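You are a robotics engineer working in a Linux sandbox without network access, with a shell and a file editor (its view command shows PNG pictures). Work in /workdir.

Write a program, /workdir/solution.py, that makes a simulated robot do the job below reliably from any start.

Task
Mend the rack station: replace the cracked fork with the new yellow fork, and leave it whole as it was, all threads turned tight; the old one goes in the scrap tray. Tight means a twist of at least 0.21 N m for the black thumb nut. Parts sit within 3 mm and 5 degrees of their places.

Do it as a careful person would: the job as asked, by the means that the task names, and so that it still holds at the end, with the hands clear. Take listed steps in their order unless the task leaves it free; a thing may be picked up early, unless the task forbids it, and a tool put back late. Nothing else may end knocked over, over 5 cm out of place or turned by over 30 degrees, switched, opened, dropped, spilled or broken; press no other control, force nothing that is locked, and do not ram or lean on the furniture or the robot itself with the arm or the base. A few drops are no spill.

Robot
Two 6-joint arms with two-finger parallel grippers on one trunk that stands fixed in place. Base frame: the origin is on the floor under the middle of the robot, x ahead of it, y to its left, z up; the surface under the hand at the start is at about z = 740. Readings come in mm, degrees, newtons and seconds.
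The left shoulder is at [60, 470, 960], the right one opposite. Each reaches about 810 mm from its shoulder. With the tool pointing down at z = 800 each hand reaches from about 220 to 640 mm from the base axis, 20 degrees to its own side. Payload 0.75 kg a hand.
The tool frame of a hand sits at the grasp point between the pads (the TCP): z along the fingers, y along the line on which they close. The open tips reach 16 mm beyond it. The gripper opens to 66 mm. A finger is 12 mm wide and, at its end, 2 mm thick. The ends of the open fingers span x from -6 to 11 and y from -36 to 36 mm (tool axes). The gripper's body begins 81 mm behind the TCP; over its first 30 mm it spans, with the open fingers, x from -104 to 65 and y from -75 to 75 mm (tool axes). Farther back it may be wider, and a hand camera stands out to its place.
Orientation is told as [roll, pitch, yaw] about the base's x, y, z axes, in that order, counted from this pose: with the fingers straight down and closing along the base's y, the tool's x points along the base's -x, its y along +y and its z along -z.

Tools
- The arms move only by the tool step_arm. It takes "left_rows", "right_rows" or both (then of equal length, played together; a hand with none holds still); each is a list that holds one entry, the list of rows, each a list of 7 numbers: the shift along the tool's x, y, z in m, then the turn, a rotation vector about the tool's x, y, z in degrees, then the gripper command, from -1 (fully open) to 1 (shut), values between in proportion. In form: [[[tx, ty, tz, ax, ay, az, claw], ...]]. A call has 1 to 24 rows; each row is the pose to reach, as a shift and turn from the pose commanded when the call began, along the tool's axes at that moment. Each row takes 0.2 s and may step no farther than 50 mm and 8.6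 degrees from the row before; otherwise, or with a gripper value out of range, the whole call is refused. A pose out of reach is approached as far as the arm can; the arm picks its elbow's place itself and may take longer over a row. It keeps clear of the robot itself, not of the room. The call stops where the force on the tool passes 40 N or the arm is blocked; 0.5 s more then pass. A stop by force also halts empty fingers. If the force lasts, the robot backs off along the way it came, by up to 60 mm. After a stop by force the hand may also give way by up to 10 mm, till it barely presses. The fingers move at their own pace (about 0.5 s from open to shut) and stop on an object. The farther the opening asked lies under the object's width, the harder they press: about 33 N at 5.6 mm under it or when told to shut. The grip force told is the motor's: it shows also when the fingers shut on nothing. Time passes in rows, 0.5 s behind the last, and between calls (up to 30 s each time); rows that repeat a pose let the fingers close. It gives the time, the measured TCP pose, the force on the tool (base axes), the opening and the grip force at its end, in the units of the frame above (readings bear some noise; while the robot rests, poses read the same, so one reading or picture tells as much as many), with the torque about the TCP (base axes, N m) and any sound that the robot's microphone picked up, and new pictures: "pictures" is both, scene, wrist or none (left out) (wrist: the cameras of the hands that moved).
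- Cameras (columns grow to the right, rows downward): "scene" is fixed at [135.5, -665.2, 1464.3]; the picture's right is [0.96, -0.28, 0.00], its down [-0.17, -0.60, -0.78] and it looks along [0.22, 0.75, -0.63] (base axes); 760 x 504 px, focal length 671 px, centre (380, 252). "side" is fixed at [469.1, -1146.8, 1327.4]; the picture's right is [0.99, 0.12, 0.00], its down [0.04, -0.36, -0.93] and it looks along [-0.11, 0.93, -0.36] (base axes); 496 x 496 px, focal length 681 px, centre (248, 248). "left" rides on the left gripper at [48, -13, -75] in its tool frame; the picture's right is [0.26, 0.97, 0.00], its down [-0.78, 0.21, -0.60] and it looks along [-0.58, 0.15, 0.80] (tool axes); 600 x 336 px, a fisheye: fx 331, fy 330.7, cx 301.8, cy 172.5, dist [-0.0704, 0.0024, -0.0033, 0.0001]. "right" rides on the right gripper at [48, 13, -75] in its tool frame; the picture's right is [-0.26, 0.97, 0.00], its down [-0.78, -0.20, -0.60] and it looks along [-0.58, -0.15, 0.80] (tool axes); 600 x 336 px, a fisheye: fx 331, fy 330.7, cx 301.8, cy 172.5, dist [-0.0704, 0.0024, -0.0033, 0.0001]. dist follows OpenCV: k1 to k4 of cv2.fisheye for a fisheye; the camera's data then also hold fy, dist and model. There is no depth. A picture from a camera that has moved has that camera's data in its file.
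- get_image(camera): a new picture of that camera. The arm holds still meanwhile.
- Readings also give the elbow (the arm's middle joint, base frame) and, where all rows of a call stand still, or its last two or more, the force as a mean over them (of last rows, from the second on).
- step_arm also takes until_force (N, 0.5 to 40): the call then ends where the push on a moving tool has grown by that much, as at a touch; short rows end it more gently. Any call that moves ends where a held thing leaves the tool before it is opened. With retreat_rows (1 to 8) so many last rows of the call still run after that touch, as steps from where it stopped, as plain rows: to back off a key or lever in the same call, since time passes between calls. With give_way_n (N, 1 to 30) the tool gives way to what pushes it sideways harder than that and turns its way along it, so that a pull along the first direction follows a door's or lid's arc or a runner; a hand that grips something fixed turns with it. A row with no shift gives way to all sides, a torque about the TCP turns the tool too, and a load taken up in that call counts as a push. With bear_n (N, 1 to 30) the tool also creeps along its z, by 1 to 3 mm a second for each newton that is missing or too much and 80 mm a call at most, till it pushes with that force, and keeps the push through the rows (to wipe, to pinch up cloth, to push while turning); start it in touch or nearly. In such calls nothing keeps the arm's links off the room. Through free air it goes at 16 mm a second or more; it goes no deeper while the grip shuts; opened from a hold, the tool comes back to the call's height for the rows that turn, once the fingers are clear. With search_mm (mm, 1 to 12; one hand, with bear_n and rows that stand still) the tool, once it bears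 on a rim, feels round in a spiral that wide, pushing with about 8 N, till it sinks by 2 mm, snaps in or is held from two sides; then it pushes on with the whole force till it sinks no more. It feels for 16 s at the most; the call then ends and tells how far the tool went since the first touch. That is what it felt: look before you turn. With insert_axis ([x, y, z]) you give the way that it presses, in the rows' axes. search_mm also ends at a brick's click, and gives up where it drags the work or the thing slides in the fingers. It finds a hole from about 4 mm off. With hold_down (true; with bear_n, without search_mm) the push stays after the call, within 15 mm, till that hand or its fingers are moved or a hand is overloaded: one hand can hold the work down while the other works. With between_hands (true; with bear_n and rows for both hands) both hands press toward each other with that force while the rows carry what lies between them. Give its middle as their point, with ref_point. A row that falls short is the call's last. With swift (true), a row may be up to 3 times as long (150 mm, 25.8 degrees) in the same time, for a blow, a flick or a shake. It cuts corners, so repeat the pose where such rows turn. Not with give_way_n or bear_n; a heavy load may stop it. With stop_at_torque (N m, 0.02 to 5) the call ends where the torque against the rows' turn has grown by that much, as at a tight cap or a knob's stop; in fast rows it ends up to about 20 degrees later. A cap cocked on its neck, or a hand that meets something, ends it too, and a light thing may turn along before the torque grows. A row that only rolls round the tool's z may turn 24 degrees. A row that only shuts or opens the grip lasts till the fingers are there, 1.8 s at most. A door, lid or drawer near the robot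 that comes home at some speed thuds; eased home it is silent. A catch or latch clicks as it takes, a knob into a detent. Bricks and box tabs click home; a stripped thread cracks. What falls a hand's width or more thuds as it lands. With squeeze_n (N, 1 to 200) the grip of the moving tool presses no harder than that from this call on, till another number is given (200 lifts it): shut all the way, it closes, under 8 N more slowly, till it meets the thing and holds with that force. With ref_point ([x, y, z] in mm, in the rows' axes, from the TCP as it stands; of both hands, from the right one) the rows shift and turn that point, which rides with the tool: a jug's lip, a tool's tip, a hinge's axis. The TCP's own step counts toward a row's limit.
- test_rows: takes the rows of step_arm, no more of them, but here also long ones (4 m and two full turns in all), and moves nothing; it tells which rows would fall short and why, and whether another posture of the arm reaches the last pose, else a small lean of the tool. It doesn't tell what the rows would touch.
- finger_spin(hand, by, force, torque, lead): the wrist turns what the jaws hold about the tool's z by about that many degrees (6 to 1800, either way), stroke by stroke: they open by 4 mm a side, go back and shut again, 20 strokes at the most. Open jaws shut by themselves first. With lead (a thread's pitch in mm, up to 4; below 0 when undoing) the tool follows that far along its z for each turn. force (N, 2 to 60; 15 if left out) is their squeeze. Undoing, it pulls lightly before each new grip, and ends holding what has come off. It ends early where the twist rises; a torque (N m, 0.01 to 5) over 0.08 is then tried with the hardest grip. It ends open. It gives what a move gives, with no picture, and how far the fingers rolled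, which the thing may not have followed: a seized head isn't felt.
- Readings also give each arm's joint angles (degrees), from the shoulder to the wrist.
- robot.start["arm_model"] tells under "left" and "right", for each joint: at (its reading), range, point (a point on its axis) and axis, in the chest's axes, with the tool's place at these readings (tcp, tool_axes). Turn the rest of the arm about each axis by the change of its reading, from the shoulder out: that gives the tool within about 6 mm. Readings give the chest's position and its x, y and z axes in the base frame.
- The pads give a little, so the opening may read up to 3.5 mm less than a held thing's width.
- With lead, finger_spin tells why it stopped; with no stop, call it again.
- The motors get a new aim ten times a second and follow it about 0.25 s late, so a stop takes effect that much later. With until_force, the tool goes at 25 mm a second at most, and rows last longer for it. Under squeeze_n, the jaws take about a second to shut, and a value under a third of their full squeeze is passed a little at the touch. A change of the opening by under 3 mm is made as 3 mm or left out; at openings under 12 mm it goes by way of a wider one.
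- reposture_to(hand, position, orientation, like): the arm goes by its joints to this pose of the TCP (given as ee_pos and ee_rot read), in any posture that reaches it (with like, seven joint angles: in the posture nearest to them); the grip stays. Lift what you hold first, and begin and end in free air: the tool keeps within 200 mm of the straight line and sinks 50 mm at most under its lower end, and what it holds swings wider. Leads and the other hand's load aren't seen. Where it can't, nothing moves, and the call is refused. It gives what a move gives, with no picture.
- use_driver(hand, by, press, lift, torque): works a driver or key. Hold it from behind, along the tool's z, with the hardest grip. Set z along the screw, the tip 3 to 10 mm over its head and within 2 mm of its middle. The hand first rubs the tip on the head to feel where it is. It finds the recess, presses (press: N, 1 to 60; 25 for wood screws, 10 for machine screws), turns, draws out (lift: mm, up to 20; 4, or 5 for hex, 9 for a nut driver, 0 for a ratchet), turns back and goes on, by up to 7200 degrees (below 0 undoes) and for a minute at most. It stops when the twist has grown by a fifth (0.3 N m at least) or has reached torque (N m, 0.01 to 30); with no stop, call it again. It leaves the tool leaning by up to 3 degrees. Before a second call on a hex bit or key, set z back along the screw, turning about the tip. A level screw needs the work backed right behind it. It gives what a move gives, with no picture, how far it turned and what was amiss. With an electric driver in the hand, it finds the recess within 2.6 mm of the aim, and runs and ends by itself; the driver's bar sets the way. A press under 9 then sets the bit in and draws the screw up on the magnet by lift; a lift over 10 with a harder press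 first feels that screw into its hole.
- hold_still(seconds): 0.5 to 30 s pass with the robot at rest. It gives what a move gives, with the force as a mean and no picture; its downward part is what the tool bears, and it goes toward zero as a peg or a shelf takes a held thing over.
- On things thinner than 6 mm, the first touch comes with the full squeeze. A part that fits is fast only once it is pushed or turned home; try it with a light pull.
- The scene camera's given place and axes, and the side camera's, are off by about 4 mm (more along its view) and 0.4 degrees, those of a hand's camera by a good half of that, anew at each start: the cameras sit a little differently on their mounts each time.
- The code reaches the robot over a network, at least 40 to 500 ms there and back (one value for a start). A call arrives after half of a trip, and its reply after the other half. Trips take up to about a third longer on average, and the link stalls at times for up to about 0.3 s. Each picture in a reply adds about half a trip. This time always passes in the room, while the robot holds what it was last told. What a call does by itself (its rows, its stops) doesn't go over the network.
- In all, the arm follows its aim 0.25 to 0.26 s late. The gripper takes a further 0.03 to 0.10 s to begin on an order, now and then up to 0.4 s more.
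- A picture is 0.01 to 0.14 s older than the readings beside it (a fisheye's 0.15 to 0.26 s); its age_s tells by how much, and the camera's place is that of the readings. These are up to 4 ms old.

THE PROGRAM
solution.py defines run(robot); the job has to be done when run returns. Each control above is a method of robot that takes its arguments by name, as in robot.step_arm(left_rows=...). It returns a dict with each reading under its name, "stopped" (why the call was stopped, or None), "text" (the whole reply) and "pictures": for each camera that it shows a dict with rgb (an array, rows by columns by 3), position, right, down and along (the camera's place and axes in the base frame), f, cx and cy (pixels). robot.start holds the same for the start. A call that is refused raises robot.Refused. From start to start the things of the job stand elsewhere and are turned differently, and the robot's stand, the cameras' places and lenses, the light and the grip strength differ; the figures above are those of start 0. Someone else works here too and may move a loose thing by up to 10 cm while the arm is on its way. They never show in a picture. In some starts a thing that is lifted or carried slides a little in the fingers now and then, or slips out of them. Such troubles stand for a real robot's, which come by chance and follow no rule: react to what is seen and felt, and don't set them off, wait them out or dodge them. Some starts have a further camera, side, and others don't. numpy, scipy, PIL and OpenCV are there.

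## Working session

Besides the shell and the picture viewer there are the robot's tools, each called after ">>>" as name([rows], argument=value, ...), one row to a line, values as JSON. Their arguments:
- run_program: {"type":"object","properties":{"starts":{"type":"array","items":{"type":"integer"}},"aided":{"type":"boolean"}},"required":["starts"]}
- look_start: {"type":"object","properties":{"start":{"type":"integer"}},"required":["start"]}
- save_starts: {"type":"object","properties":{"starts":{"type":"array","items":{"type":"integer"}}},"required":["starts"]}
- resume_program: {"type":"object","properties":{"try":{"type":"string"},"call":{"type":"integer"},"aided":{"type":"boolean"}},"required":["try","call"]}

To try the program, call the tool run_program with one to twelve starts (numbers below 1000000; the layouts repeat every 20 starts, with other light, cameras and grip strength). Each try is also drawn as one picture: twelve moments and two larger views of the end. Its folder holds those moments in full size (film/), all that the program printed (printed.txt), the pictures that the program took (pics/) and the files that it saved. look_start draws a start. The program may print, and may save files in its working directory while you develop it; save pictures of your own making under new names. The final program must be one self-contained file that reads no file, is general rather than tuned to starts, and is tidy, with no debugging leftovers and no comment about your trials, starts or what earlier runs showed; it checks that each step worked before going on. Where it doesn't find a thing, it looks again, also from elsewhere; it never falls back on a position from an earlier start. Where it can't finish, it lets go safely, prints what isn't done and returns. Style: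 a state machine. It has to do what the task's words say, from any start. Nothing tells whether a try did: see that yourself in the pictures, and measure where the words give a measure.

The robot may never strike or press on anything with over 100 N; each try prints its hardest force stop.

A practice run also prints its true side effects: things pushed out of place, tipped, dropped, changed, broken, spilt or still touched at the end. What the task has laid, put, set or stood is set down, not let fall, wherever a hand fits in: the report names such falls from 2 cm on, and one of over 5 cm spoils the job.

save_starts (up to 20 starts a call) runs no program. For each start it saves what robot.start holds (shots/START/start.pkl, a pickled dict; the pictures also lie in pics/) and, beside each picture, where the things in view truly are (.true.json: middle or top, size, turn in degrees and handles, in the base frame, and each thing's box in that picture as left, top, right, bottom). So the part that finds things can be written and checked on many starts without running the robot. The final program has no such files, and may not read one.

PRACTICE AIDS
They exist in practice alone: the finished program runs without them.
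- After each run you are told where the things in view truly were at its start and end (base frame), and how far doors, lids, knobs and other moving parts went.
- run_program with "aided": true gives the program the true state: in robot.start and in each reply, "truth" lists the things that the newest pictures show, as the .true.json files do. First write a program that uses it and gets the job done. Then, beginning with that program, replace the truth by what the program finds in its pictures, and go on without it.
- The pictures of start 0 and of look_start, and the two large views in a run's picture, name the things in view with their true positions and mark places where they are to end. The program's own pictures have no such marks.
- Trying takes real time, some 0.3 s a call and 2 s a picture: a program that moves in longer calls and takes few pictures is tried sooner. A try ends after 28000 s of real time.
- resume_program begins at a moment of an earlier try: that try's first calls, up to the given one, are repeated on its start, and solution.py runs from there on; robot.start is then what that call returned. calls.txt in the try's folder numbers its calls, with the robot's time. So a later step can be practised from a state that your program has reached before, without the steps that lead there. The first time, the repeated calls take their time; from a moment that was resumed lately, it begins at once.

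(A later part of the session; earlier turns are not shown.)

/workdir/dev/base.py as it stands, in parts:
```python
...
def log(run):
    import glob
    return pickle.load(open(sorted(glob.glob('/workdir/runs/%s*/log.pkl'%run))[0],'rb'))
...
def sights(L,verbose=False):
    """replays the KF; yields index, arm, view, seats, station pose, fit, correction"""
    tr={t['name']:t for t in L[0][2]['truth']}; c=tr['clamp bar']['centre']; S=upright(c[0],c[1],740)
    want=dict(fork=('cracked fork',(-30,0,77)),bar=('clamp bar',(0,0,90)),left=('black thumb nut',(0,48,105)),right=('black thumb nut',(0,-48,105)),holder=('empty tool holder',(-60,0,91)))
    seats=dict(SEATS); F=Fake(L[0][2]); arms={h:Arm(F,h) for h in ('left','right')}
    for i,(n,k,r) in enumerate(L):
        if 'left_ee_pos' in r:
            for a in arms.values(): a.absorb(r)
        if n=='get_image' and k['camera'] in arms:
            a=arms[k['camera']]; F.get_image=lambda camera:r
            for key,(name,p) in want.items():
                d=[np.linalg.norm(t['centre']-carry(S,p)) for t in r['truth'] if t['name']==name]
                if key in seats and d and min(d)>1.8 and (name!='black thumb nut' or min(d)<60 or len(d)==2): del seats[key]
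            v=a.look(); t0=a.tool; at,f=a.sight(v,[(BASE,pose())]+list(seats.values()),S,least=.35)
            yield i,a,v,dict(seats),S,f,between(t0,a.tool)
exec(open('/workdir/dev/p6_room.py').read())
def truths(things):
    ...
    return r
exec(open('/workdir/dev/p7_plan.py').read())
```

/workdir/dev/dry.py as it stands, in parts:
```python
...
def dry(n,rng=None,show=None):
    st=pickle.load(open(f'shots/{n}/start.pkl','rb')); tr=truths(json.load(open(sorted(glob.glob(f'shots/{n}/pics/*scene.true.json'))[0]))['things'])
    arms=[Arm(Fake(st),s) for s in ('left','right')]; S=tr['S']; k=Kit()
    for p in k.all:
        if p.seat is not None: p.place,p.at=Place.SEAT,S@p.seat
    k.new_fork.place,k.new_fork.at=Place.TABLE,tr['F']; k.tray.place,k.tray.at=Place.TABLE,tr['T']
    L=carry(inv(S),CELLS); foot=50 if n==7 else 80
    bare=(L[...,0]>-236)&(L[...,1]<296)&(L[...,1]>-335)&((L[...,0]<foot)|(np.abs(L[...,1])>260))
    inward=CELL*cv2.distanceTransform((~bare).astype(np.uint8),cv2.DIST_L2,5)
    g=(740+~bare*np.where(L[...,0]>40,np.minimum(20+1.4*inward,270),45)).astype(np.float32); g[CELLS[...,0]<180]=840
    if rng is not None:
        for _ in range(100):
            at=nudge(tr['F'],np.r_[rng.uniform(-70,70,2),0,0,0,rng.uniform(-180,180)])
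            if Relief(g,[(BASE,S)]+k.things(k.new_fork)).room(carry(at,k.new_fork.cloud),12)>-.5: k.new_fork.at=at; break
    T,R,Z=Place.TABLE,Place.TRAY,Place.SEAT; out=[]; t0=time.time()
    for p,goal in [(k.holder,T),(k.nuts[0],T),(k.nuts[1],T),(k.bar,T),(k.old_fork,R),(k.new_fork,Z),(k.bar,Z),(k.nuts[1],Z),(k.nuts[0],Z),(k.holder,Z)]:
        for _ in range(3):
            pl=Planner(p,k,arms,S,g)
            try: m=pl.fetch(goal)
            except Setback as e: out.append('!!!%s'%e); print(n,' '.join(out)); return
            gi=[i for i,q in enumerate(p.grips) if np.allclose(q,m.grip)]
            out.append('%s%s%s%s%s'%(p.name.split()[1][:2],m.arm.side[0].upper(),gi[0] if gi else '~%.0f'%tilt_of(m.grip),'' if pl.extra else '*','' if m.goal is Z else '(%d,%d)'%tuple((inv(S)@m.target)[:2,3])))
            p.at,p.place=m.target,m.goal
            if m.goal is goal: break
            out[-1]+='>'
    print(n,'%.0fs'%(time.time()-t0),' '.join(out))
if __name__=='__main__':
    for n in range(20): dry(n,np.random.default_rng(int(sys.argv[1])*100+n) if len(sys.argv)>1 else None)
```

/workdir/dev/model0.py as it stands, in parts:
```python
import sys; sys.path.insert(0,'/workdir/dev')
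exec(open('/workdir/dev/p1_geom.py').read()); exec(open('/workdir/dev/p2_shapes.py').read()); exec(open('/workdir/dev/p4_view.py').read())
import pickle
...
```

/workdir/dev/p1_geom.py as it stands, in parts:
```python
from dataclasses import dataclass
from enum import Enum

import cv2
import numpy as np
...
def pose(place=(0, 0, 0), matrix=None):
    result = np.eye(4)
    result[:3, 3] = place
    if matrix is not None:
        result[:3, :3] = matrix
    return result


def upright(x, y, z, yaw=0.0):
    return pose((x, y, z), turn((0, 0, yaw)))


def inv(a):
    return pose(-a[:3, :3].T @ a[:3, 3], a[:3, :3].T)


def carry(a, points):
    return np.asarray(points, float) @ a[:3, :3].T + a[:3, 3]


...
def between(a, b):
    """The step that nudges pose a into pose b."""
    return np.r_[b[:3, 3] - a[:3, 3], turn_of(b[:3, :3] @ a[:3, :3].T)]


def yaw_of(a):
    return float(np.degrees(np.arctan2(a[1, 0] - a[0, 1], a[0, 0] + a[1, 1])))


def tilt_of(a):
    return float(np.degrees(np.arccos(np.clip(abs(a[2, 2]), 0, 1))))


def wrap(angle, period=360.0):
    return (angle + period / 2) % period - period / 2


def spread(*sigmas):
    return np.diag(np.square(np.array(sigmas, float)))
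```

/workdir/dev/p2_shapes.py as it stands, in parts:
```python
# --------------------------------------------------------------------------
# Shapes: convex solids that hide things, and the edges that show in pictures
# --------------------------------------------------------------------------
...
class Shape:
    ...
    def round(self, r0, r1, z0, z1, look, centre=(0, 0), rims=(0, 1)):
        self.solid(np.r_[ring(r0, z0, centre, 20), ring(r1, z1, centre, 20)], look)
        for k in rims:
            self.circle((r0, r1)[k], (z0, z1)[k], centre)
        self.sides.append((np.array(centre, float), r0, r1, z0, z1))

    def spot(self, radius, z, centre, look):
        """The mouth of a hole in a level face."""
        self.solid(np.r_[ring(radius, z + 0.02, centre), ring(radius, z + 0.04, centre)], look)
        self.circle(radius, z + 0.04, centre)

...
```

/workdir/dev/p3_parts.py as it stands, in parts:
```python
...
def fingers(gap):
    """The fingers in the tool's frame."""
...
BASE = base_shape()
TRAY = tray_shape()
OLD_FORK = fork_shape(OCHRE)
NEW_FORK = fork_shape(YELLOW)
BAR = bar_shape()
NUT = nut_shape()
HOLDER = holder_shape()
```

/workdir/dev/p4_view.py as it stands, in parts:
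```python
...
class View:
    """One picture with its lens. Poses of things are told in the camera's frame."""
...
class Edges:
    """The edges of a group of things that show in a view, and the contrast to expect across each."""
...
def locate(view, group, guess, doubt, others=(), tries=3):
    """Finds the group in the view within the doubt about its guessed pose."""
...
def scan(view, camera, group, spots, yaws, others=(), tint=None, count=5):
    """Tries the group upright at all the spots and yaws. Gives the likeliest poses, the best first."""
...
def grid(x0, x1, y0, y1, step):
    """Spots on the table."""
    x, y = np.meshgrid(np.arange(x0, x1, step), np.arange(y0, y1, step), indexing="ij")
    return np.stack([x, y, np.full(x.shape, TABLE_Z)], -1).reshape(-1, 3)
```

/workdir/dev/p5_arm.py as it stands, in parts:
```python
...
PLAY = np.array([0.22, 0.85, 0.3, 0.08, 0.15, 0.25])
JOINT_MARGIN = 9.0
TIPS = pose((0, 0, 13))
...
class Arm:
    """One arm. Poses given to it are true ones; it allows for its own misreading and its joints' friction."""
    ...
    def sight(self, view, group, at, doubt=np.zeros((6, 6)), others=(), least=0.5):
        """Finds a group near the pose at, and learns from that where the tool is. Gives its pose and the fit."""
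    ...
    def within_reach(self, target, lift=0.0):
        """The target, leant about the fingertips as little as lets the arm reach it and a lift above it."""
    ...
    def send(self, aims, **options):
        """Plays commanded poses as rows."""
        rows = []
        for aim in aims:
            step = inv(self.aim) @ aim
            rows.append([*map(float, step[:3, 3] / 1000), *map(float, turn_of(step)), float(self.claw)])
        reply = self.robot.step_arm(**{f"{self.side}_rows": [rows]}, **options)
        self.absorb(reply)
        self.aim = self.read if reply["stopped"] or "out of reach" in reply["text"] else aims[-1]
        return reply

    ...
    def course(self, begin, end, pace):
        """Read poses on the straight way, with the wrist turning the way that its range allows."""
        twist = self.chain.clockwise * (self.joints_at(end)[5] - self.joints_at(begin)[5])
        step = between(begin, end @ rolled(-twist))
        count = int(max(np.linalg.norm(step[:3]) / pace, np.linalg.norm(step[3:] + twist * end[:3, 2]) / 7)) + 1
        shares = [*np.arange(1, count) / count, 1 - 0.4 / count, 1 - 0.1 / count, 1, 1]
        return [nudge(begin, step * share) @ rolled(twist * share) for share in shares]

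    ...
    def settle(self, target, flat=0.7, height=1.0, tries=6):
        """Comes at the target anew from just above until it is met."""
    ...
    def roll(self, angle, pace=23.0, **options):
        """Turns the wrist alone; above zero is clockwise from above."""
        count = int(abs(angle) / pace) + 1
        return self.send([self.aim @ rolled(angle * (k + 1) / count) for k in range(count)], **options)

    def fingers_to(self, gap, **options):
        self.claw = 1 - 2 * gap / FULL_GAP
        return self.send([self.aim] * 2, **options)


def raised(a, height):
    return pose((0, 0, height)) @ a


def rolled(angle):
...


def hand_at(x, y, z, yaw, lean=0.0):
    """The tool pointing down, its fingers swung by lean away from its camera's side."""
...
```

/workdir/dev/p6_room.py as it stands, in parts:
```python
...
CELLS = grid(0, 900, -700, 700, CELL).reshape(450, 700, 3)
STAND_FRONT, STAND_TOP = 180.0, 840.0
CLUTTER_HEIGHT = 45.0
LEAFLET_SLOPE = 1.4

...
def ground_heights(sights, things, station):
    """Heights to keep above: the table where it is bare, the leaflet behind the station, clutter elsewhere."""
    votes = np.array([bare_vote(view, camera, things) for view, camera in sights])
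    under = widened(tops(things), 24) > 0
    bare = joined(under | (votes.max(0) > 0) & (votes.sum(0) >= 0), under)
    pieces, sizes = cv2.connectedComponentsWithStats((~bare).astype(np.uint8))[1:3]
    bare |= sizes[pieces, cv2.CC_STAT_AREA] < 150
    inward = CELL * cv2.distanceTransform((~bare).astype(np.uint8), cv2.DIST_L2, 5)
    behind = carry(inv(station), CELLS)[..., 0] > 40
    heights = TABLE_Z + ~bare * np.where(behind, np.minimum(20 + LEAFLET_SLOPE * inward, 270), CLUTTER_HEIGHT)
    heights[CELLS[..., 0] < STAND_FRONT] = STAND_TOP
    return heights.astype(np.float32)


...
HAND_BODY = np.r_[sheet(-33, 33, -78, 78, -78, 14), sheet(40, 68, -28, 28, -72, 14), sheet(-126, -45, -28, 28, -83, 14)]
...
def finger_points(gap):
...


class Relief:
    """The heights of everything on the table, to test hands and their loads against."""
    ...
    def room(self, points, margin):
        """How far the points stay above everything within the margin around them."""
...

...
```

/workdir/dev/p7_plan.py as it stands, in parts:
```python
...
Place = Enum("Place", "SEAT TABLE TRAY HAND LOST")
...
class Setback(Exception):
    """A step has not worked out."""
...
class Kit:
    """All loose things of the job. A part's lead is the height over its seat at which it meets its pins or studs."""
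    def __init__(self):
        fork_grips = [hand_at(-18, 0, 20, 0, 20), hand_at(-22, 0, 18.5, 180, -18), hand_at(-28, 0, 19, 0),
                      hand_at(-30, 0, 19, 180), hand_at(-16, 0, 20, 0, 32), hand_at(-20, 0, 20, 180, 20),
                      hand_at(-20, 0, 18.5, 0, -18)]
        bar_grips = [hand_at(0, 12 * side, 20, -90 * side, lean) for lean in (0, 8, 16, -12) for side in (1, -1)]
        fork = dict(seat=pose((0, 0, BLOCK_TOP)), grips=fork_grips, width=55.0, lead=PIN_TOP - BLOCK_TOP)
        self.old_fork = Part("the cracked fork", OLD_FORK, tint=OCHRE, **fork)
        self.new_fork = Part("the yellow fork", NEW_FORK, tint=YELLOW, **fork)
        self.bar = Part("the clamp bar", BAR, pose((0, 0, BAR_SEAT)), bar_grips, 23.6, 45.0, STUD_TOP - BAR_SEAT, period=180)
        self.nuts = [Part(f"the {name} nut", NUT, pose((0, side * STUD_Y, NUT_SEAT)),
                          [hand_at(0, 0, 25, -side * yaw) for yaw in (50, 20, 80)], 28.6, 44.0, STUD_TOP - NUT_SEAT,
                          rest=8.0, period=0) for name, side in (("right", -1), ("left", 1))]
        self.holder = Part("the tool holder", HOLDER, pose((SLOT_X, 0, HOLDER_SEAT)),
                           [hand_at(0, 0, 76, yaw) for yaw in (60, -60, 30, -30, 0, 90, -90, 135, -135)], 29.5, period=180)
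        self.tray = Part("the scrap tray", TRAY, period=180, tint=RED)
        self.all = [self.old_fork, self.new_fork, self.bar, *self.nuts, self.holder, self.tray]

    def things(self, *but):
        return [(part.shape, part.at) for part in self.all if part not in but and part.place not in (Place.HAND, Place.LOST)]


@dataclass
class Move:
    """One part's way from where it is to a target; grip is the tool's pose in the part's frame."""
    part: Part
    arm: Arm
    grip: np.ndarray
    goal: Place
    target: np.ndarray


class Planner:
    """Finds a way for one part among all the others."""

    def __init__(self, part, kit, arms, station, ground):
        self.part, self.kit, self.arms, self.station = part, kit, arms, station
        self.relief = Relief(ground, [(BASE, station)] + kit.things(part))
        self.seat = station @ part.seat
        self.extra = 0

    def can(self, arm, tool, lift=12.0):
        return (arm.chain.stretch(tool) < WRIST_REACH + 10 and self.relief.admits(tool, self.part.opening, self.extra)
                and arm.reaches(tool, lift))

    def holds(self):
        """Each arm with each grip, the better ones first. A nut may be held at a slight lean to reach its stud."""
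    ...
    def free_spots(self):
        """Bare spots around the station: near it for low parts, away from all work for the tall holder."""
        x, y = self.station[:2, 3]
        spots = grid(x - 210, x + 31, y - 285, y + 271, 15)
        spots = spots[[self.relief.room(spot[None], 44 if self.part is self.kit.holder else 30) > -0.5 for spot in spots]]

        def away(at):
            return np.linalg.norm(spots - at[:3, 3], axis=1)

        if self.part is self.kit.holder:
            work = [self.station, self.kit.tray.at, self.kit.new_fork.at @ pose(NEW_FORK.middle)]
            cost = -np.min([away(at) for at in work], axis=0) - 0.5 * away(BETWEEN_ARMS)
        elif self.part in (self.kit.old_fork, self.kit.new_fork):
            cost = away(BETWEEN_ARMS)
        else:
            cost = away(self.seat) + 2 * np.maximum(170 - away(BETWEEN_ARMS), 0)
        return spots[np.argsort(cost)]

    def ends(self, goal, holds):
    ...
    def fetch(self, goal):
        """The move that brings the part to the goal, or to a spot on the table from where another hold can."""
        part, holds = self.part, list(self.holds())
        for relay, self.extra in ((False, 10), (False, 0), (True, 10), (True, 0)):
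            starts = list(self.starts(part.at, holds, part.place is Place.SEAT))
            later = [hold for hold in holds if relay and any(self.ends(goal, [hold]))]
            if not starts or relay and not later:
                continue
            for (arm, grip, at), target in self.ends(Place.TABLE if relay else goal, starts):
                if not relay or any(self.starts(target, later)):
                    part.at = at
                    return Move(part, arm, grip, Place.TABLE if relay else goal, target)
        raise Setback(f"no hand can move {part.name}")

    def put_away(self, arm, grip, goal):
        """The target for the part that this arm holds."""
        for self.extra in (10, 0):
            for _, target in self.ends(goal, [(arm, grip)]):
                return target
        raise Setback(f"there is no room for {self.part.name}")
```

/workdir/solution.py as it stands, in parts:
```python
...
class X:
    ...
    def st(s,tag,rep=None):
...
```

```bash
cd /workdir; python3 - <<'E'
def sub(f,a,b):
    s=open(f).read(); assert s.count(a)==1,(f,a,s.count(a)); open(f,'w').write(s.replace(a,b))
f='dev/p7_plan.py'
sub(f,'''part.place not in (Place.HAND, Place.LOST)]
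''','''part.place not in (Place.HAND, Place.LOST)]

    def need(self):
        """The part that has to move next and its goal, or None when all are where they belong."""
        if self.old_fork.place is Place.SEAT:
            for part in (self.holder, *self.nuts, self.bar):
                if part.place is Place.SEAT:
                    return part, Place.TABLE
        if self.old_fork.place is not Place.TRAY:
            return self.old_fork, Place.TRAY
        for part in (self.new_fork, self.bar, *self.nuts[::-1], self.holder):
            if part.place is not Place.SEAT:
                return part, Place.SEAT
        return None
''')
sub(f,'''    """One part's way from where it is to a target; grip is the tool's pose in the part's frame."""
    part: Part
    arm: Arm
    grip: np.ndarray
''','''    """One part's way from its start to a target; grip is the tool's pose in the part's frame."""
    part: Part
    arm: Arm
    grip: np.ndarray
    start: np.ndarray
''')
sub(f,'''                    part.at = at
                    return Move(part, arm, grip, Place.TABLE if relay else goal, target)
        raise Setback(f"no hand can move {part.name}")
''','''                    return Move(part, arm, grip, at, Place.TABLE if relay else goal, target)
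        return None
''')
sub(f,'''    """Finds a way for one part among all the others."""

    def __init__(self, part, kit, arms, station, ground):
        self.part, self.kit, self.arms, self.station = part, kit, arms, station
''','''    """Finds a way for one part among all the others. Variants above zero shuffle the choice of spots."""

    def __init__(self, part, kit, arms, station, ground, variant=0):
        self.part, self.kit, self.arms, self.station, self.variant = part, kit, arms, station, variant
''')
sub(f,'''        spots = spots[[self.relief.room(spot[None], 44 if self.part is self.kit.holder else 30) > -0.5 for spot in spots]]
''','')
sub(f,'''        return spots[np.argsort(cost)]
''','''        cost += np.random.default_rng([self.variant, self.kit.all.index(self.part)]).normal(0, 25 * self.variant, len(spots))
        return [spot for spot in spots[np.argsort(cost)]
                if self.relief.room(spot[None], 44 if self.part is self.kit.holder else 30) > -0.5]
''')
s=open(f).read().rstrip('\n')+'''


def rehearse(kit, arms, station, ground, variant, aside=None):
    """Plays the rest of the job through in thought, first moving a part aside. Gives the moves and whether they end it."""
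    states = [(part.place, part.at) for part in kit.all]
    moves, need = [], (aside, Place.TABLE) if aside else kit.need()
    while need and len(moves) < 16:
        move = Planner(need[0], kit, arms, station, ground, variant).fetch(need[1])
        if move is None:
            break
        moves.append(move)
        move.part.place, move.part.at = move.goal, move.target
        need = kit.need()
    for part, (place, at) in zip(kit.all, states):
        part.place, part.at = place, at
    return moves, need is None


def next_move(kit, arms, station, ground):
    """The first move of a way that ends the job, else of the way that gets farthest."""
    parked = [part for part in (kit.holder, kit.bar, *kit.nuts) if part.place is Place.TABLE]
    trials = [(variant, None) for variant in range(6)] + [(variant, part) for variant in (1, 3) for part in parked]
    best = []
    for variant, aside in trials:
        moves, whole = rehearse(kit, arms, station, ground, variant, aside)
        if whole:
            return moves[0]
        if not aside and len(moves) > len(best):
            best = moves
    if not best:
        raise Setback(f"no hand can move {kit.need()[0].name}")
    return best[0]


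'''
open(f,'w').write(s)
f='dev/dry.py'; s=open(f).read(); a=s.index("    T,R,Z="); b=s.index("if __name__")
s=s[:a]+'''    Z=Place.SEAT; out=[]; t0=time.time()
    for v in range(8):
        moves,whole=rehearse(k,arms,S,g,v)
        if whole: break
    for m in moves:
        p=m.part; gi=[i for i,q in enumerate(p.grips) if np.allclose(q,m.grip)]
        out.append('%s%s%s%s'%(p.name.split()[1][:2],m.arm.side[0].upper(),gi[0] if gi else '~%.0f'%tilt_of(m.grip),'' if m.goal is Z else '(%d,%d)'%tuple((inv(S)@m.target)[:2,3])))
    print(n,'v%d'%v,'%.0fs'%(time.time()-t0),' '.join(out),'' if whole else '!!! %s %.0f'%((inv(S)@k.new_fork.at@pose((-30,0,0)))[:2,3],yaw_of(k.new_fork.at)))
'''+s[b:]
open(f,'w').write(s)
E
(python3 dev/dry.py; python3 dev/dry.py 1) > /tmp/a.txt & (python3 dev/dry.py 2; python3 dev/dry.py 3) > /tmp/b.txt; wait; cat /tmp/a.txt /tmp/b.txt | grep -v ' v0 '
```

```text
12 v6 12s toL0(15,180) riL2(-90,89) leL1(-135,150) clL2(-135,-90) crL0(-91,7) crR0(9,-192) yeL0 clL2 leL0 riL0 toL0 
2 v7 3s toL0(-45,225) riR~5(-165,-240) leL0(-150,120) clL4(-135,195) crR4(11,-200) !!! [-185.65  -71.23] -89
12 v7 12s toL0(15,225) riL0(-90,210) leL2(-45,120) clL2(-135,-90) crL0(-91,7) crR0(9,-192) !!! [-154.07  168.22] -48
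12 v6 11s toL0(15,240) riL1(-90,90) leL1(-135,150) clL2(-135,-90) crL0(-91,7) crR0(9,-192) yeL4 clL2 leL0 riL0 toL0 
16 v7 3s toL0(-165,75) riR~5(-165,-240) leL1(-30,150) clL0(-135,195) crR4(11,-200) !!! [-57.7  245.85] -8
2 v7 3s toL0(-45,225) riR~5(-165,-240) leL1(-180,0) clL4(-135,195) crR4(11,-200) !!! [-146.5 -121.6] 52
12 v3 8s toL0(30,240) riL0(-135,75) leL0(14,135) clL3(-135,135) crL0(-90,-70) crR3(9,-207) yeL0 clL3 leL0 riL0 toL0 
```

```bash
cd /workdir; sed -i 's/^JOINT_MARGIN = 9.0/JOINT_MARGIN = np.array([5.0, 5.0, 5.0, 5.0, 5.0, 9.0])/' dev/p5_arm.py
(python3 dev/dry.py; python3 dev/dry.py 1) > /tmp/a.txt & (python3 dev/dry.py 2; python3 dev/dry.py 3) > /tmp/b.txt; wait; cat /tmp/a.txt /tmp/b.txt | grep -v ' v0 '; head -20 /tmp/a.txt | sed 's/([^)]*)//g'
```

```text
12 v1 4s toL0(30,225) riL1(-75,105) leL1(-135,135) clL3(-135,-60) crL0(-105,4) crR5(9,-207) yeL0 clL3 leL0 riL0 toL0 
2 v7 3s toL0(-45,225) riR~5(-165,-240) leL0(-150,120) clL4(-135,195) crR0(11,-200) !!! [-185.65  -71.23] -89
12 v7 9s toL0(15,225) riL0(-90,210) leL2(-45,120) clL2(-135,-90) crL0(-94,60) crR4(9,-192) !!! [-154.07  168.22] -48
12 v2 4s toL0(30,165) riL0(-105,75) leL1(-135,135) clL0(-120,-75) crL0(-90,0) crR0(11,-200) yeL0 clL0 leL0 riL0 toL0 
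16 v7 3s toL0(-165,75) riR~5(-165,-240) leL1(-30,150) clL0(-135,195) crR0(11,-200) !!! [-57.7  245.85] -8
2 v7 3s toL0(-45,225) riR~5(-165,-240) leL1(-180,0) clL4(-135,195) crR0(11,-200) !!! [-146.5 -121.6] 52
12 v1 3s toL0(30,225) riL1(-75,105) leL1(-135,135) clL3(-135,-60) crL0(-105,4) crR5(9,-207) yeL0 clL3 leL0 riL0 toL0 
0 v0 1s toL0 riR0 leL0 clL4 crR0 yeL5 yeR0 clL4 leL0 riR0 toL0 
1 v0 1s toR0 riR0 leL0 clL4 crR0 yeL0 clL4 leL0 riR0 toR0 
2 v0 1s toL0 riR~5 leL1 clL0 crR0 yeL0 clL0 leL0 riR~5 toL0 
3 v0 1s toR0 riR2 leR~5 clR1 crR0 yeL4 clR1 leR~5 riR0 toR0 
4 v0 1s toR0 riR1 leL2 clL2 crR0 yeL0 clL2 leL0 riR0 toR0 
5 v0 1s toR0 riR2 leR~5 clR5 crR0 yeR0 clR5 leR~5 riR0 toR0 
6 v0 1s toL0 riL1 leL2 clL0 crL0 crR0 yeL0 clL0 leL0 riL0 toL0 
7 v0 1s toR0 riR1 leR~5 clR1 crR0 yeL4 clR1 leR~5 riR0 toR0 
8 v0 1s toR0 riR2 leR1 clR5 crR0 yeL0 yeR0 clR5 leR0 riR0 toR0 
9 v0 1s toR0 riR1 leL0 clL2 crR0 yeL0 clL2 leL0 riR0 toR0 
10 v0 1s toR0 riR2 leR~5 clR5 crR0 yeL4 clR5 leR~5 riR0 toR0 
11 v0 1s toR0 riR1 leR1 clL4 crR0 yeL0 clL4 leR0 riR0 toR0 
12 v1 4s toL0 riL1 leL1 clL3 crL0 crR5 yeL0 clL3 leL0 riL0 toL0 
13 v0 1s toR0 riR1 leL0 clL0 crR0 yeL0 clL0 leL0 riR0 toR0 
14 v0 1s toR0 riR2 leR~5 clR0 crR0 yeL0 yeR0 clR0 leR~5 riR0 toR0 
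15 v0 1s toL0 riL1 leL1 clL0 crL0 crR0 yeL0 clL0 leL0 riL0 toL0 
16 v0 1s toL0 riR~5 leL1 clL0 crR0 yeL0 clL0 leL0 riR~5 toL0 
17 v0 1s toL0 riR0 leL0 clL2 crR0 yeL0 clL2 leL0 riR0 toL0 
18 v0 1s toR0 riR2 leR~5 clR1 crR0 yeL4 clR1 leR~5 riR0 toR0 
19 v0 1s toL0 riR~5 leL1 clL0 crR0 yeL0 clL0 leL0 riR~5 toL0 
```

```bash
cd /workdir; python3 - <<'E'
def sub(f,a,b):
    s=open(f).read(); assert s.count(a)==1,(f,a,s.count(a)); open(f,'w').write(s.replace(a,b))
sub('dev/p6_room.py',"~bare * np.where(behind, np.minimum(20 + LEAFLET_SLOPE * inward, 270), CLUTTER_HEIGHT)","~bare * np.minimum(6 + LEAFLET_SLOPE * inward, np.where(behind, LEAFLET_HEIGHT, CLUTTER_HEIGHT))")
sub('dev/p6_room.py',"LEAFLET_SLOPE = 1.4","LEAFLET_HEIGHT, LEAFLET_SLOPE = 270.0, 1.4")
sub('dev/p6_room.py',"180.0, 840.0","180.0, 837.0")
sub('dev/dry.py',"np.where(L[...,0]>40,np.minimum(20+1.4*inward,270),45)","np.minimum(6+1.4*inward,np.where(L[...,0]>40,270,45))")
f='dev/p7_plan.py'
sub(f,"(True, 10), (True, 0))","(True, 10), (True, 0), (False, -4), (True, -4))")
sub(f,"in (10, 0):","in (10, 0, -4):")
E
cat > dev/p8_job.py <<'E'
# --------------------------------------------------------------------------
# The job
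# --------------------------------------------------------------------------

State = Enum("State", "SURVEY CHOOSE SEARCH APPROACH UNSCREW GRASP SET_DOWN LOWER_ON SLIDE_IN SCREW_ON INSPECT RECOVER "
                      "RETIRE DONE")

PITCH = 1.25
STROKE_END = 160.0
TIGHT_TWIST = 0.34
MAX_SETBACKS = 25


def flat_doubt(shift, yaw):
    return spread(shift, shift, 0.05, 0.05, 0.05, yaw)


def turned_doubt(doubt, frame):
    turned = np.kron(np.eye(2), frame[:3, :3])
    return turned @ doubt @ turned.T


class Job:
    """The state machine. Each state's method does its step, checks it, and names the next state."""

    def __init__(self, robot):
        self.robot = robot
        self.arms = [Arm(robot, "left"), Arm(robot, "right")]
        self.kit = Kit()
        self.station = self.ground = None
        self.move = None
        self.held = None
        self.setbacks = 0

    def run(self, state=State.SURVEY):
        while state is not State.DONE:
            try:
                state = getattr(self, state.name.lower())()
            except (Setback, self.robot.Refused) as trouble:
                self.setbacks += 1
                print(f"{state.name.lower()}: {trouble}")
                state = State.DONE if state is State.RETIRE else State.RECOVER

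    # Seeing.

    def things(self, *but):
        return [(BASE, self.station)] + self.kit.things(*but)

    def load_of(self, arm):
        """The part in this hand, if any."""
        if self.move and self.move.arm is arm and self.move.part.place is Place.HAND:
            return self.move.part
        return None

    def look(self, arm):
        """Takes a hand's picture, checks how its load sits, and takes its bearings on the station."""
        view = arm.look()
        load = self.load_of(arm)
        if load:
            self.watch_load(arm, view, load)
            view.blockers.append((load.shape, inv(arm.mount) @ self.held))
        firm = [part for part in self.kit.all if part.place is Place.SEAT and part.tight]
        group = [(BASE, pose())] + [(part.shape, inv(self.station) @ part.at) for part in firm]
        arm.sight(view, group, self.station, others=self.kit.things(*firm), least=0.4)
        return view

    def watch_load(self, arm, view, load):
        """Follows a part that slides in the fingers."""
        if abs(arm.gap - load.width) > 5:
            load.place, load.at = Place.LOST, arm.tool @ self.held
            raise Setback(f"{load.name} has left the hand")
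        back = inv(arm.tool @ arm.mount)
        others = [(shape, back @ at) for shape, at in self.things()]
        pivot = inv(self.held) @ TIPS
        group, guess = [(load.shape, inv(pivot))], inv(arm.mount) @ TIPS
        still, slid = (locate(view, group, guess, turned_doubt(spread(*sigmas), guess), others)
                       for sigmas in ((0.3, 0.3, 0.3, 0.3, 0.5, 0.3), (3.5, 0.6, 3.5, 1, 6, 1)))
        fit = slid if slid.score > still.score + 0.06 else still
        if fit.score > 0.35:
            self.held = arm.mount @ fit.at @ inv(pivot)

    def confirm(self, arm, view, part, shift=6.0):
        """Measures anew where a part stands that no hand holds. Tells whether it is there."""
        yaw = 0.05 if not part.period else 0.7 if part is self.kit.holder else shift
        at, _ = arm.sight(view, part.group, part.at, flat_doubt(shift, yaw), self.things(part), least=0.42)
        if at is not None:
            part.at = at
        return at is not None

    def insist(self, arm, view, part):
        if not self.confirm(arm, view, part):
            part.place = Place.LOST
            raise Setback(f"{part.name} is not where it was")

    def sights(self):
        """Pictures of the whole table from ever more places, each with its camera's pose."""
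        view = View(self.robot.get_image(camera="scene")["pictures"]["scene"])
        yield view, view.told
        for shift in ((0, 0, 0), (70, -110, -30), (40, 60, -50)):
            for arm in self.arms:
                self.park(arm, shift)
                view = arm.look() if self.station is None else self.look(arm)
                yield view, arm.tool @ arm.mount
                self.park(arm)

    def pick_out(self, view, camera, group, spots, yaws, others=(), tint=None):
        """The best fit of the group anywhere on the spots: its pose and its score."""
        back = inv(camera)
        doubt = turned_doubt(spread(5, 5, 1.5, 0.7, 0.7, 5), back)
        fits = [locate(view, group, back @ at, doubt, [(shape, back @ place) for shape, place in others], tries=1)
                for at in scan(view, camera, group, spots, yaws, others, tint)]
        best = max((fit for fit in fits if fit.count > 20), key=lambda fit: fit.score, default=None)
        if best is None:
            return None, 0.0
        at = camera @ best.at
        return upright(*at[:2, 3], spots[0, 2], yaw_of(at)), best.score

    def find(self, part, sights):
        """Looks for a part on the table until a picture shows it well."""
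        x, y = self.station[:2, 3]
        spots = grid(max(x - 280, STAND_FRONT), x + 80, y - 360, y + 340, 4)
        yaws = np.arange(0, part.period or 1, 6 if part is self.kit.tray else 10)
        best, best_score = None, 0.45
        for view, camera in sights:
            at, score = self.pick_out(view, camera, part.group, spots, yaws, self.things(part), part.tint)
            if score > best_score:
                best, best_score = at, score
            if best_score > 0.6:
                break
        if best is None:
            raise Setback(f"{part.name} is nowhere to be seen")
        if part.at is not None and part.period == 180 and abs(wrap(yaw_of(best) - yaw_of(part.at))) > 90:
            best = best @ rolled(180)
        part.place, part.at = Place.TABLE, best

    # Moving.

    def go(self, arm, target, **options):
        reply = arm.go(target, **options)
        if reply["stopped"]:
            self.check_load(arm)
            raise Setback(f"the {arm.side} arm was stopped")

    def check_load(self, arm):
        load = self.load_of(arm)
        if load and abs(arm.gap - load.width) > 5:
            load.place, load.at = Place.LOST, arm.tool @ self.held
            raise Setback(f"{load.name} has left the hand")

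    def travel(self, arm, target):
        """Goes to the target by the lowest way that clears everything."""
        target, begin = arm.within_reach(target), arm.tool
        corners = [begin, target]
        if self.ground is not None:
            relief = Relief(self.ground, self.things())
            points = np.r_[HAND_BODY, finger_points(arm.gap)]
            if self.load_of(arm):
                points = np.r_[points, carry(self.held, self.move.part.cloud)]
            for level in np.arange(min(begin[2, 3], target[2, 3]), 1100, 12.0):
                corners = [arm.within_reach(raised(end, max(level - end[2, 3], 0))) for end in (begin, target)]
                if all(relief.room(carry(tool, points), 16) > 14 for tool in arm.course(*corners, 12.0)):
                    break
        for stop in (*corners, target):
            if np.abs(between(arm.tool, stop)).max() > 4:
                self.go(arm, stop)

    def park(self, arm, shift=(0, 0, 0)):
        """Takes a hand up and out to its own side, from where its camera overlooks the table."""
        side = 1 if arm.side == "left" else -1
        x, y, z = np.array([230, 330, 1030]) + shift
        middle = (450, 0) if self.station is None else self.station[:2, 3] - (60, 0)
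        self.travel(arm, hand_at(x, side * y, z, np.degrees(np.arctan2(middle[1] - side * y, middle[0] - x))))

    def press_down(self, arm, depth, step=4.0):
        """Lowers the hand by steps until it comes to rest on something, by depth at most."""
        begin = arm.tool
        for lowered in np.arange(step, depth + step, step):
            before = arm.tool[2, 3]
            self.go(arm, raised(begin, -lowered), pace=2.0, free=False)
            if arm.tool[2, 3] > max(begin[2, 3] - lowered + 2.5, before - 0.6 * step):
                return True
        return False

    def let_go(self, place):
        """Opens the hand, draws it up clear of the part and measures where that stands."""
        part, arm = self.move.part, self.move.arm
        at = arm.tool @ self.held
        arm.fingers_to(part.opening)
        floor = self.move.target[2, 3] + (part.rest if place is Place.SEAT else 0)
        part.place, part.at = place, upright(*at[:2, 3], floor, yaw_of(at))
        self.go(arm, raised(arm.tool, self.clear_height() + 10), pace=15.0, free=False)
        return self.look(arm)

    def clear_height(self):
        """How far over its grip the fingertips are clear of the part's top."""
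        return self.move.part.top + 26 - self.move.grip[2, 3]

    # States.

    def survey(self):
        kit = self.kit
        for arm in self.arms:
            self.park(arm)
        seated = [kit.old_fork, kit.bar, *kit.nuts, kit.holder]
        group = [(BASE, pose())] + [(part.shape, part.seat) for part in seated]
        for view, camera in self.sights():
            at, score = self.pick_out(view, camera, group, grid(280, 640, -300, 300, 5), range(-30, 31, 10))
            if score > 0.45:
                self.station = at
                break
        else:
            raise Setback("the station is nowhere to be seen")
        for part in seated:
            part.place, part.at = Place.SEAT, self.station @ part.seat
        sights = self.sights()
        first = list(islice(sights, 3))
        for part in (kit.tray, kit.new_fork):
            self.find(part, chain(first, sights))
        self.ground = ground_heights(first, self.things(), self.station)
        return State.CHOOSE

    def choose(self):
        if any(part.place is Place.LOST for part in self.kit.all):
            return State.SEARCH
        loose = [nut for nut in self.kit.nuts if nut.place is Place.SEAT and not nut.tight]
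        if loose and self.kit.new_fork.place is Place.SEAT:
            self.move = Planner(loose[0], self.kit, self.arms, self.station, self.ground).fetch(Place.SEAT)
        elif self.kit.need():
            self.move = next_move(self.kit, self.arms, self.station, self.ground)
        else:
            return State.INSPECT
        self.move.part.at = self.move.start
        return State.APPROACH

    def search(self):
        for arm in self.arms:
            self.park(arm)
        for part in self.kit.all:
            if part.place is Place.LOST:
                self.find(part, self.sights())
        return State.CHOOSE

    def approach(self):
        """Comes down over the part with open fingers, looking at each height."""
        part, arm, grip = self.move.part, self.move.arm, self.move.grip
        self.park(self.arms[arm is self.arms[0]])
        clear = self.clear_height()
        self.travel(arm, raised(part.at @ grip, clear + 45))
        arm.fingers_to(part.opening)
        for height in (clear, 0, 0):
            view = self.look(arm)
            if part.place is not Place.SEAT:
                self.insist(arm, view, part)
                if np.abs(between(self.move.start, part.at)).max() > 12:
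                    return State.CHOOSE
            if height or arm.tool[2, 3] > (part.at @ grip)[2, 3] + 6:
                self.go(arm, raised(part.at @ grip, height), pace=10.0)
        arm.settle(arm.within_reach(part.at @ grip), 0.9, 1.5, 4)
        if np.abs(between(arm.tool, part.at @ grip)[:3]).max() > 3:
            raise Setback(f"the fingers don't get around {part.name}")
        if part in self.kit.nuts and part.place is Place.SEAT:
            return State.SCREW_ON if self.move.goal is Place.SEAT else State.UNSCREW
        return State.GRASP

    def shut_on(self):
        part, arm = self.move.part, self.move.arm
        arm.fingers_to(0)
        if abs(arm.gap - part.width) > 3.5:
            arm.fingers_to(part.opening)
            raise Setback(f"the fingers missed {part.name}")

    def grasp(self):
        part, arm = self.move.part, self.move.arm
        self.shut_on()
        offset = inv(arm.tool) @ part.at @ part.shape.middle.tolist().__add__([1])
        part.at = pose(-offset[1] * arm.tool[:3, 1] * (1, 1, 0) * (part.place is not Place.SEAT)) @ part.at
        self.confirm(arm, self.look(arm), part, 1.0)
        self.held = inv(arm.tool) @ part.at
        seated, part.place = part.place is Place.SEAT, Place.HAND
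        begin = arm.tool
        if seated and part is self.kit.holder:
            for back in (8, 16, 24, 32, 42, 55):
                self.go(arm, pose(self.station[:3, :3] @ (-back, 0, 1.5)) @ begin, pace=4.0, free=False)
        else:
            self.go(arm, raised(begin, part.lift + 4 if seated else 16), pace=4.0, free=False)
        self.check_load(arm)
        if np.linalg.norm(between(begin, arm.tool)[:3]) < (part.lift - 6 if seated else 6):
            raise Setback(f"{part.name} does not come free")
        return self.carry_state()

    def carry_state(self):
        if self.move.goal is not Place.SEAT:
            return State.SET_DOWN
        return State.SLIDE_IN if self.move.part is self.kit.holder else State.LOWER_ON

    def wind_back(self, end):
        """Opens the fingers, turns the wrist to the end of its range and takes the nut anew."""
        nut, arm = self.move.part, self.move.arm
        arm.fingers_to(nut.opening)
        arm.roll(end - arm.twist)
        tool = nut.at @ self.move.grip
        arm.settle(tool @ rolled(yaw_of(inv(tool) @ arm.tool)), 1.3, 2.5, 3)
        self.shut_on()

    def unscrew(self):
        nut, arm = self.move.part, self.move.arm
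        nut.tight = False
        for _ in range(14):
            self.wind_back(STROKE_END)
            before = arm.twist
            arm.roll(-STROKE_END - arm.twist)
            height = (inv(self.station @ nut.seat) @ nut.at)[2, 3]
            nut.at = raised(nut.at, min(PITCH * (before - arm.twist) / 360, nut.rest - height))
            if height > nut.rest - 3.5:
                begin = arm.tool
                self.go(arm, raised(begin, 10), free=False)
                if arm.tool[2, 3] > begin[2, 3] + 4:
                    self.held, nut.place = inv(begin) @ nut.at, Place.HAND
                    self.go(arm, raised(begin, nut.lift), free=False)
                    return State.SET_DOWN
                self.go(arm, begin, free=False)
        raise Setback(f"{nut.name} does not come off")

    def set_down(self):
        move, tray = self.move, self.kit.tray
        part, arm = move.part, move.arm
        self.look(arm)
        for _ in range(3):
            part.at = arm.tool @ self.held
            planner = Planner(part, self.kit, self.arms, self.station, self.ground)
            move.target = planner.put_away(arm, inv(self.held), move.goal, move.target)
            self.travel(arm, raised(move.target, 60 if move.goal is Place.TRAY else 30) @ inv(self.held))
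            view = self.look(arm)
            if move.goal is not Place.TRAY:
                break
            before = tray.at
            if not self.confirm(arm, view, tray):
                self.find(tray, chain([(view, arm.tool @ arm.mount)], self.sights()))
            move.target = tray.at @ inv(before) @ move.target
            if np.abs(between(before, tray.at)).max() < 10:
                break
        self.go(arm, raised(move.target, 7) @ inv(self.held), pace=8.0)
        self.look(arm)
        arm.settle(raised(move.target, 7) @ inv(self.held), 2.0, 2.0, 3)
        touched = self.press_down(arm, 20)
        self.check_load(arm)
        if not touched or abs((arm.tool @ self.held)[2, 3] - move.target[2, 3]) > 6:
            raise Setback(f"{part.name} does not come to stand")
        self.insist(arm, self.let_go(move.goal), part)
        return State.CHOOSE

    def lower_on(self):
        """Threads the part onto its pins or studs."""
        part, arm, seat = self.move.part, self.move.arm, self.move.target
        self.travel(arm, raised(seat, part.lead + 30) @ inv(self.held))
        self.look(arm)
        self.go(arm, raised(seat, part.lead + 4) @ inv(self.held), pace=8.0)
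        for attempt in range(10):
            self.look(arm)
            angle = 2.4 * attempt
            aim = pose(0.45 * np.sqrt(max(attempt - 1, 0)) * np.array([np.cos(angle), np.sin(angle), 0])) @ seat
            arm.settle(raised(aim, part.lead + 3) @ inv(self.held), 0.5, 1.5, 6)
            self.go(arm, raised(aim, part.lead - 8) @ inv(self.held), pace=1.5, free=False)
            if (arm.tool @ self.held)[2, 3] < seat[2, 3] + part.lead - 3.5:
                break
            self.look(arm)
            self.go(arm, raised(seat, part.lead + 4) @ inv(self.held), pace=8.0, free=False)
        else:
            raise Setback(f"{part.name} does not go on")
        self.press_down(arm, part.lead + 8)
        self.check_load(arm)
        if (arm.tool @ self.held)[2, 3] > seat[2, 3] + part.rest + 3:
            raise Setback(f"{part.name} sticks on its way down")
        part.tight = False
        view = self.let_go(Place.SEAT)
        part.at = raised(seat, part.rest)
        if not self.confirm(arm, view, part, 0.7):
            raise Setback(f"{part.name} is not on its seat")
        part.tight = part not in self.kit.nuts
        return State.CHOOSE

    def screw_on(self):
        nut, arm = self.move.part, self.move.arm
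        for _ in range(14):
            self.wind_back(-STROKE_END)
            self.go(arm, raised(arm.tool, -2), free=False)
            before = arm.twist
            reply = arm.roll(STROKE_END - arm.twist, stop_at_torque=0.15)
            height = (inv(self.station @ nut.seat) @ nut.at)[2, 3]
            nut.at = raised(nut.at, -min(PITCH * (arm.twist - before) / 360, height))
            if reply["stopped"]:
                break
        for _ in range(25):
            if arm.twist > STROKE_END:
                self.wind_back(-STROKE_END)
            arm.roll(4)
            if abs(arm.torque[2]) > TIGHT_TWIST:
                nut.tight, nut.at = True, self.station @ nut.seat
                break
        arm.fingers_to(nut.opening)
        self.go(arm, raised(arm.tool, 30), free=False)
        return State.CHOOSE

    def slide_in(self):
        """Slides the holder's groove into the fork."""
        part, arm, seat = self.move.part, self.move.arm, self.move.target

        def tool(back, height):
            return pose(self.station[:3, :3] @ (-back, 0, height)) @ seat @ inv(self.held)

        self.travel(arm, tool(62, 15))
        self.look(arm)
        for height in (1.7, 3.2, 0.2, 1.7, 4.7, -1.3):
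            self.go(arm, tool(52, height), pace=6.0)
            self.look(arm)
            arm.settle(tool(50, height), 0.8, 0.8, 6)
            for back in (40, 32, 24, 16, 8, 0, -5):
                self.go(arm, tool(back, height), pace=3.0, free=False)
                short = -(inv(seat) @ arm.tool @ self.held)[0, 3]
                if short > back + 4:
                    break
            if short < 2:
                break
        else:
            raise Setback(f"{part.name} does not go into the fork")
        self.press_down(arm, 8)
        part.tight = False
        view = self.let_go(Place.SEAT)
        if not self.confirm(arm, view, part, 2.0):
            raise Setback(f"{part.name} is not on its seat")
        part.tight = True
        return State.CHOOSE

    def inspect(self):
        return State.RETIRE

    def recover(self):
        return State.RETIRE

    def retire(self):
        for arm in self.arms:
            self.park(arm)
        return State.DONE


def run(robot):
    Job(robot).run()
E
python3 - <<'E'
def sub(f,a,b):
    s=open(f).read(); assert s.count(a)==1,(f,a,s.count(a)); open(f,'w').write(s.replace(a,b))
sub('/workdir/dev/p8_job.py',"""        offset = inv(arm.tool) @ part.at @ part.shape.middle.tolist().__add__([1])
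        part.at = pose(-offset[1] * arm.tool[:3, 1] * (1, 1, 0) * (part.place is not Place.SEAT)) @ part.at
        self.confirm(arm, self.look(arm), part, 1.0)
""","""        self.confirm(arm, self.look(arm), part, 0.5 if part.place is Place.SEAT else 1.5)
""")
sub('/workdir/dev/p7_plan.py','''    def put_away(self, arm, grip, goal):
        """The target for the part that this arm holds."""
''','''    def put_away(self, arm, grip, goal, wished):
        """The target for the part that this arm holds: the one wished for, if that will do."""
        self.extra = -4
        for angle in (0,) if self.part.period else sorted(range(-165, 181, 15), key=abs):
            if (self.relief.room(carry(wished, self.part.cloud), 6) > -0.5 and self.can(arm, wished @ rolled(angle) @ grip)):
                return wished @ rolled(angle)
''')
sub('/workdir/dev/p1_geom.py',"from enum import Enum\n","from enum import Enum\nfrom itertools import chain, islice\n")
E
cat > dev/mk.sh <<'E'
cd /workdir/dev; cat p1_geom.py p2_shapes.py p3_parts.py p4_view.py p5_arm.py p6_room.py p7_plan.py p8_job.py "$@" > ../solution.py
E
cat > dev/rec.py <<'E'


# ---- development wrapper ----
import pickle as _pk, traceback as _tb, sys as _sys, io as _io, os as _os, glob as _glob, time as _time
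np.set_printoptions(precision=1,suppress=True,linewidth=200)
_out=open('out.txt','w')
class _Rec:
    def __init__(s,r,start,n0=0): s.__dict__.update(r=r,start=start,log=[('start',{},start)],n0=n0,last=r.start,seen={})
    @property
    def n(s): return s.n0+len(s.log)-1
    def __getattr__(s,n):
        a=getattr(s.r,n)
        if n=='Refused': return a
        def f(**k):
            res=a(**k); s.log.append((n,k,res)); s.__dict__['last']=res
            if res.get('stopped') or res.get('sound'): say('  !',str(res.get('stopped'))[:90],res.get('sound') or '')
            if 'out of reach' in res.get('text',''): say('  ! out of reach')
            return res
        return f
def say(*a): print(REC.n,*[('%.2f'%x if isinstance(x,(float,np.floating)) else x) for x in a],file=_out,flush=True)
def _nm(J,shape): return {BASE:'base',NUT:'nut',BAR:'bar',OLD_FORK:'old',NEW_FORK:'new',HOLDER:'holder',TRAY:'tray'}.get(shape,'fingers')
_TN={'old':'cracked fork','new':'yellow fork','bar':'clamp bar','nut':'black thumb nut','holder':'empty tool holder','tray':'scrap tray'}
def _truth(J,part,at):
    T=REC.last.get('truth') or []; S0=getattr(J,'S0',None)
    c=[t for t in T if t['name']==_TN[_nm(J,part.shape)]]
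    if not c or S0 is None: return ''
    mid=carry(S0@inv(J.station)@at,part.shape.middle); t=min(c,key=lambda t:np.linalg.norm(t['centre']-mid))
    return 'true-belief %s yaw %.0f tilt %.0f/%.0f'%(np.round(t['centre']-mid).astype(int),wrap(t['yaw']+90-yaw_of(S0@inv(J.station)@at),180) if part.period else 0,t['tilt'],tilt_of(at))
def _patch(cls,name):
    def deco(f):
        old=getattr(cls,name); setattr(cls,name,lambda *a,**k:f(old,*a,**k))
    return deco
@_patch(Arm,'sight')
def _(old,arm,view,group,at,*a,**k):
    t0=arm.tool; r=old(arm,view,group,at,*a,**k); nm=_nm(JOB,group[0][0]); d=between(t0,arm.tool)
    if nm=='base':
        if r[1].count>20 and (r[1].score<.45 or np.abs(d).max()>1.2) or VERB: say('  see',arm.side[0],r[1].score,r[1].count,d)
    elif r[0] is None or r[1].score<.5 or np.abs(between(at,r[0])).max()>2.5 or VERB: say('  '+nm,r[1].score,r[1].count,None if r[0] is None else between(at,r[0])[[0,1,5]],d if np.abs(d).max()>1 else '')
    return r
@_patch(Job,'watch_load')
def _(old,J,arm,view,load):
    h=J.held; old(J,arm,view,load); d=between(h,J.held); back=inv(arm.tool@arm.mount); at=inv(arm.mount)@J.held
    e=Edges(view,load.group,at,[(s,back@p) for s,p in J.things()]); sc=e.score(at)
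    if VERB or sc<.4 or np.abs(d).max()>1: say('  held',sc,len(e.points),d,_truth(J,load,arm.tool@J.held))
@_patch(Job,'pick_out')
def _(old,J,view,camera,group,*a,**k):
    r=old(J,view,camera,group,*a,**k); say('  pick',_nm(J,group[0][0]),r[1],None if r[0] is None else (r[0][:2,3],round(yaw_of(r[0])))); return r
def _rel(J):
    m=J.move; arm=m.arm
    if m.part.place is Place.HAND: return 'part',between(pose(),inv(m.target)@arm.tool@J.held)
    return 'tool',between(pose(),inv(m.part.at@m.grip)@arm.tool)[:3]
@_patch(Job,'go')
def _(old,J,arm,target,**k):
    try: old(J,arm,target,**k)
    finally:
        if (VERB or STATE in LOUD) and J.move and k.get('free') is False: say('  go',*_rel(J),'lag',between(arm.tool,target)[:3],'F',arm.force,'gap',arm.gap)
@_patch(Arm,'settle')
def _(old,arm,target,*a,**k):
    n=REC.n; r=old(arm,target,*a,**k)
    if VERB or not r: say('  settle',r,REC.n-n,between(arm.tool,target))
    return r
@_patch(Arm,'roll')
def _(old,arm,angle,*a,**k):
    t=arm.twist; r=old(arm,angle,*a,**k)
    if arm.gap<35 and (VERB or STATE in LOUD): say('  roll %.0f got %.1f'%(angle,arm.twist-t),'Tz',float(arm.torque[2]),'z',float((inv(JOB.station)@arm.tool)[2,3]),'gap',arm.gap)
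    return r
def _objects(J): return dict([('robot',J.robot),('job',J),('kit',J.kit)]+[(a.side,a) for a in J.arms]+[(p.name,p) for p in J.kit.all])
_SKIP=('robot','chain','shape','grips','cloud','arms','kit','all','seat','width','opening','lead_','rest','period','tint','top','name')
def _snap(J,state):
    objs=_objects(J); ids={id(o):k for k,o in objs.items()}
    data={k:{a:(('MOVE',vars(v)) if isinstance(v,Move) else ('PLACE',v.name) if isinstance(v,Place) else v) for a,v in vars(o).items() if a not in _SKIP and not (a=='lead' and isinstance(o,Part))} for k,o in objs.items() if k not in('robot','kit')}
    class P(_pk.Pickler):
        def persistent_id(s,o): return ids.get(id(o)) or ('@'+o.name if isinstance(o,Place) else None)
    b=_io.BytesIO(); P(b).dump(data); SNAPS[REC.n]=(state.name,b.getvalue())
def _restore(J,blob):
    objs=_objects(J)
    class U(_pk.Unpickler):
        def persistent_load(s,k): return Place[k[1:]] if k[0]=='@' else objs[k]
    for k,d in U(_io.BytesIO(blob)).load().items():
        for a,v in d.items(): setattr(objs[k],a,Move(**v[1]) if isinstance(v,tuple) and v and isinstance(v[0],str) and v[0]=='MOVE' else Place[v[1]] if isinstance(v,tuple) and v and isinstance(v[0],str) and v[0]=='PLACE' else v)
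def _state(st):
    @_patch(Job,st.name.lower())
    def _(old,J):
        global STATE
        STATE=st.name; _snap(J,st); m=J.move; t0=_time.process_time()
        if st.name=='APPROACH':
            gi=[i for i,q in enumerate(m.part.grips) if np.allclose(q,m.grip)]
            say('==',m.part.name,m.arm.side,'grip',gi or '~%.0f'%tilt_of(m.grip),m.part.place.name,'->',m.goal.name,(inv(J.station)@m.target)[:2,3],'t=%d'%REC.last['time_s'])
        elif st.name not in('CHOOSE',): say(st.name)
        try: r=old(J)
        except Exception as e: say('  SETBACK',repr(e)[:200]); raise
        if st.name=='SURVEY':
            tr={t['name']:t for t in REC.start.get('truth',[])}
            if 'clamp bar' in tr: J.S0=upright(*tr['clamp bar']['centre'][:2],740)
            cv2.imwrite('ground.png',np.clip(Relief(J.ground,J.things()).heights[0]-740,0,127)[::-1,::-1]*2)
        if st.name in('SET_DOWN','LOWER_ON','SLIDE_IN') and _truth(J,m.part,m.part.at): say('  placed',between(m.target,m.part.at),_truth(J,m.part,m.part.at))
        if _time.process_time()-t0>25: say('  cpu',_time.process_time()-t0)
        return r
for _s in State:
    if _s.name!='DONE': _state(_s)
SNAPS={}; STATE=''
exec(open('/workdir/dev/opts.py').read())
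def run(robot):
    global REC,JOB
    try:
        if RESUME:
            old=_pk.load(open(_glob.glob('/workdir/runs/%s*/snaps.pkl'%RESUME[0])[0],'rb')); name,blob=old['snaps'][RESUME[1]]
            SNAPS.update({k:v for k,v in old['snaps'].items() if k<RESUME[1]})
            REC=_Rec(robot,old['start'],RESUME[1]); JOB=Job(REC); _restore(JOB,blob); JOB.run(State[name])
        else:
            REC=_Rec(robot,robot.start); JOB=Job(REC); JOB.run()
        say('END t=%d setbacks %d'%(REC.last['time_s'],JOB.setbacks))
    except Exception: say(_tb.format_exc()); print(_tb.format_exc()[-900:])
    finally:
        _pk.dump(dict(start=REC.start,snaps=SNAPS),open('snaps.pkl','wb')); _pk.dump([None]*REC.n0+REC.log,open('log.pkl','wb'))
E
echo "RESUME=None; VERB=False; LOUD=('LOWER_ON','SCREW_ON','SLIDE_IN')" > dev/opts.py
sh dev/mk.sh rec.py; python3 -c "import ast;ast.parse(open('solution.py').read())"; df -h /workdir | tail -1
```

```text
/dev/vda        252G  1.8G   80G   3% /
```

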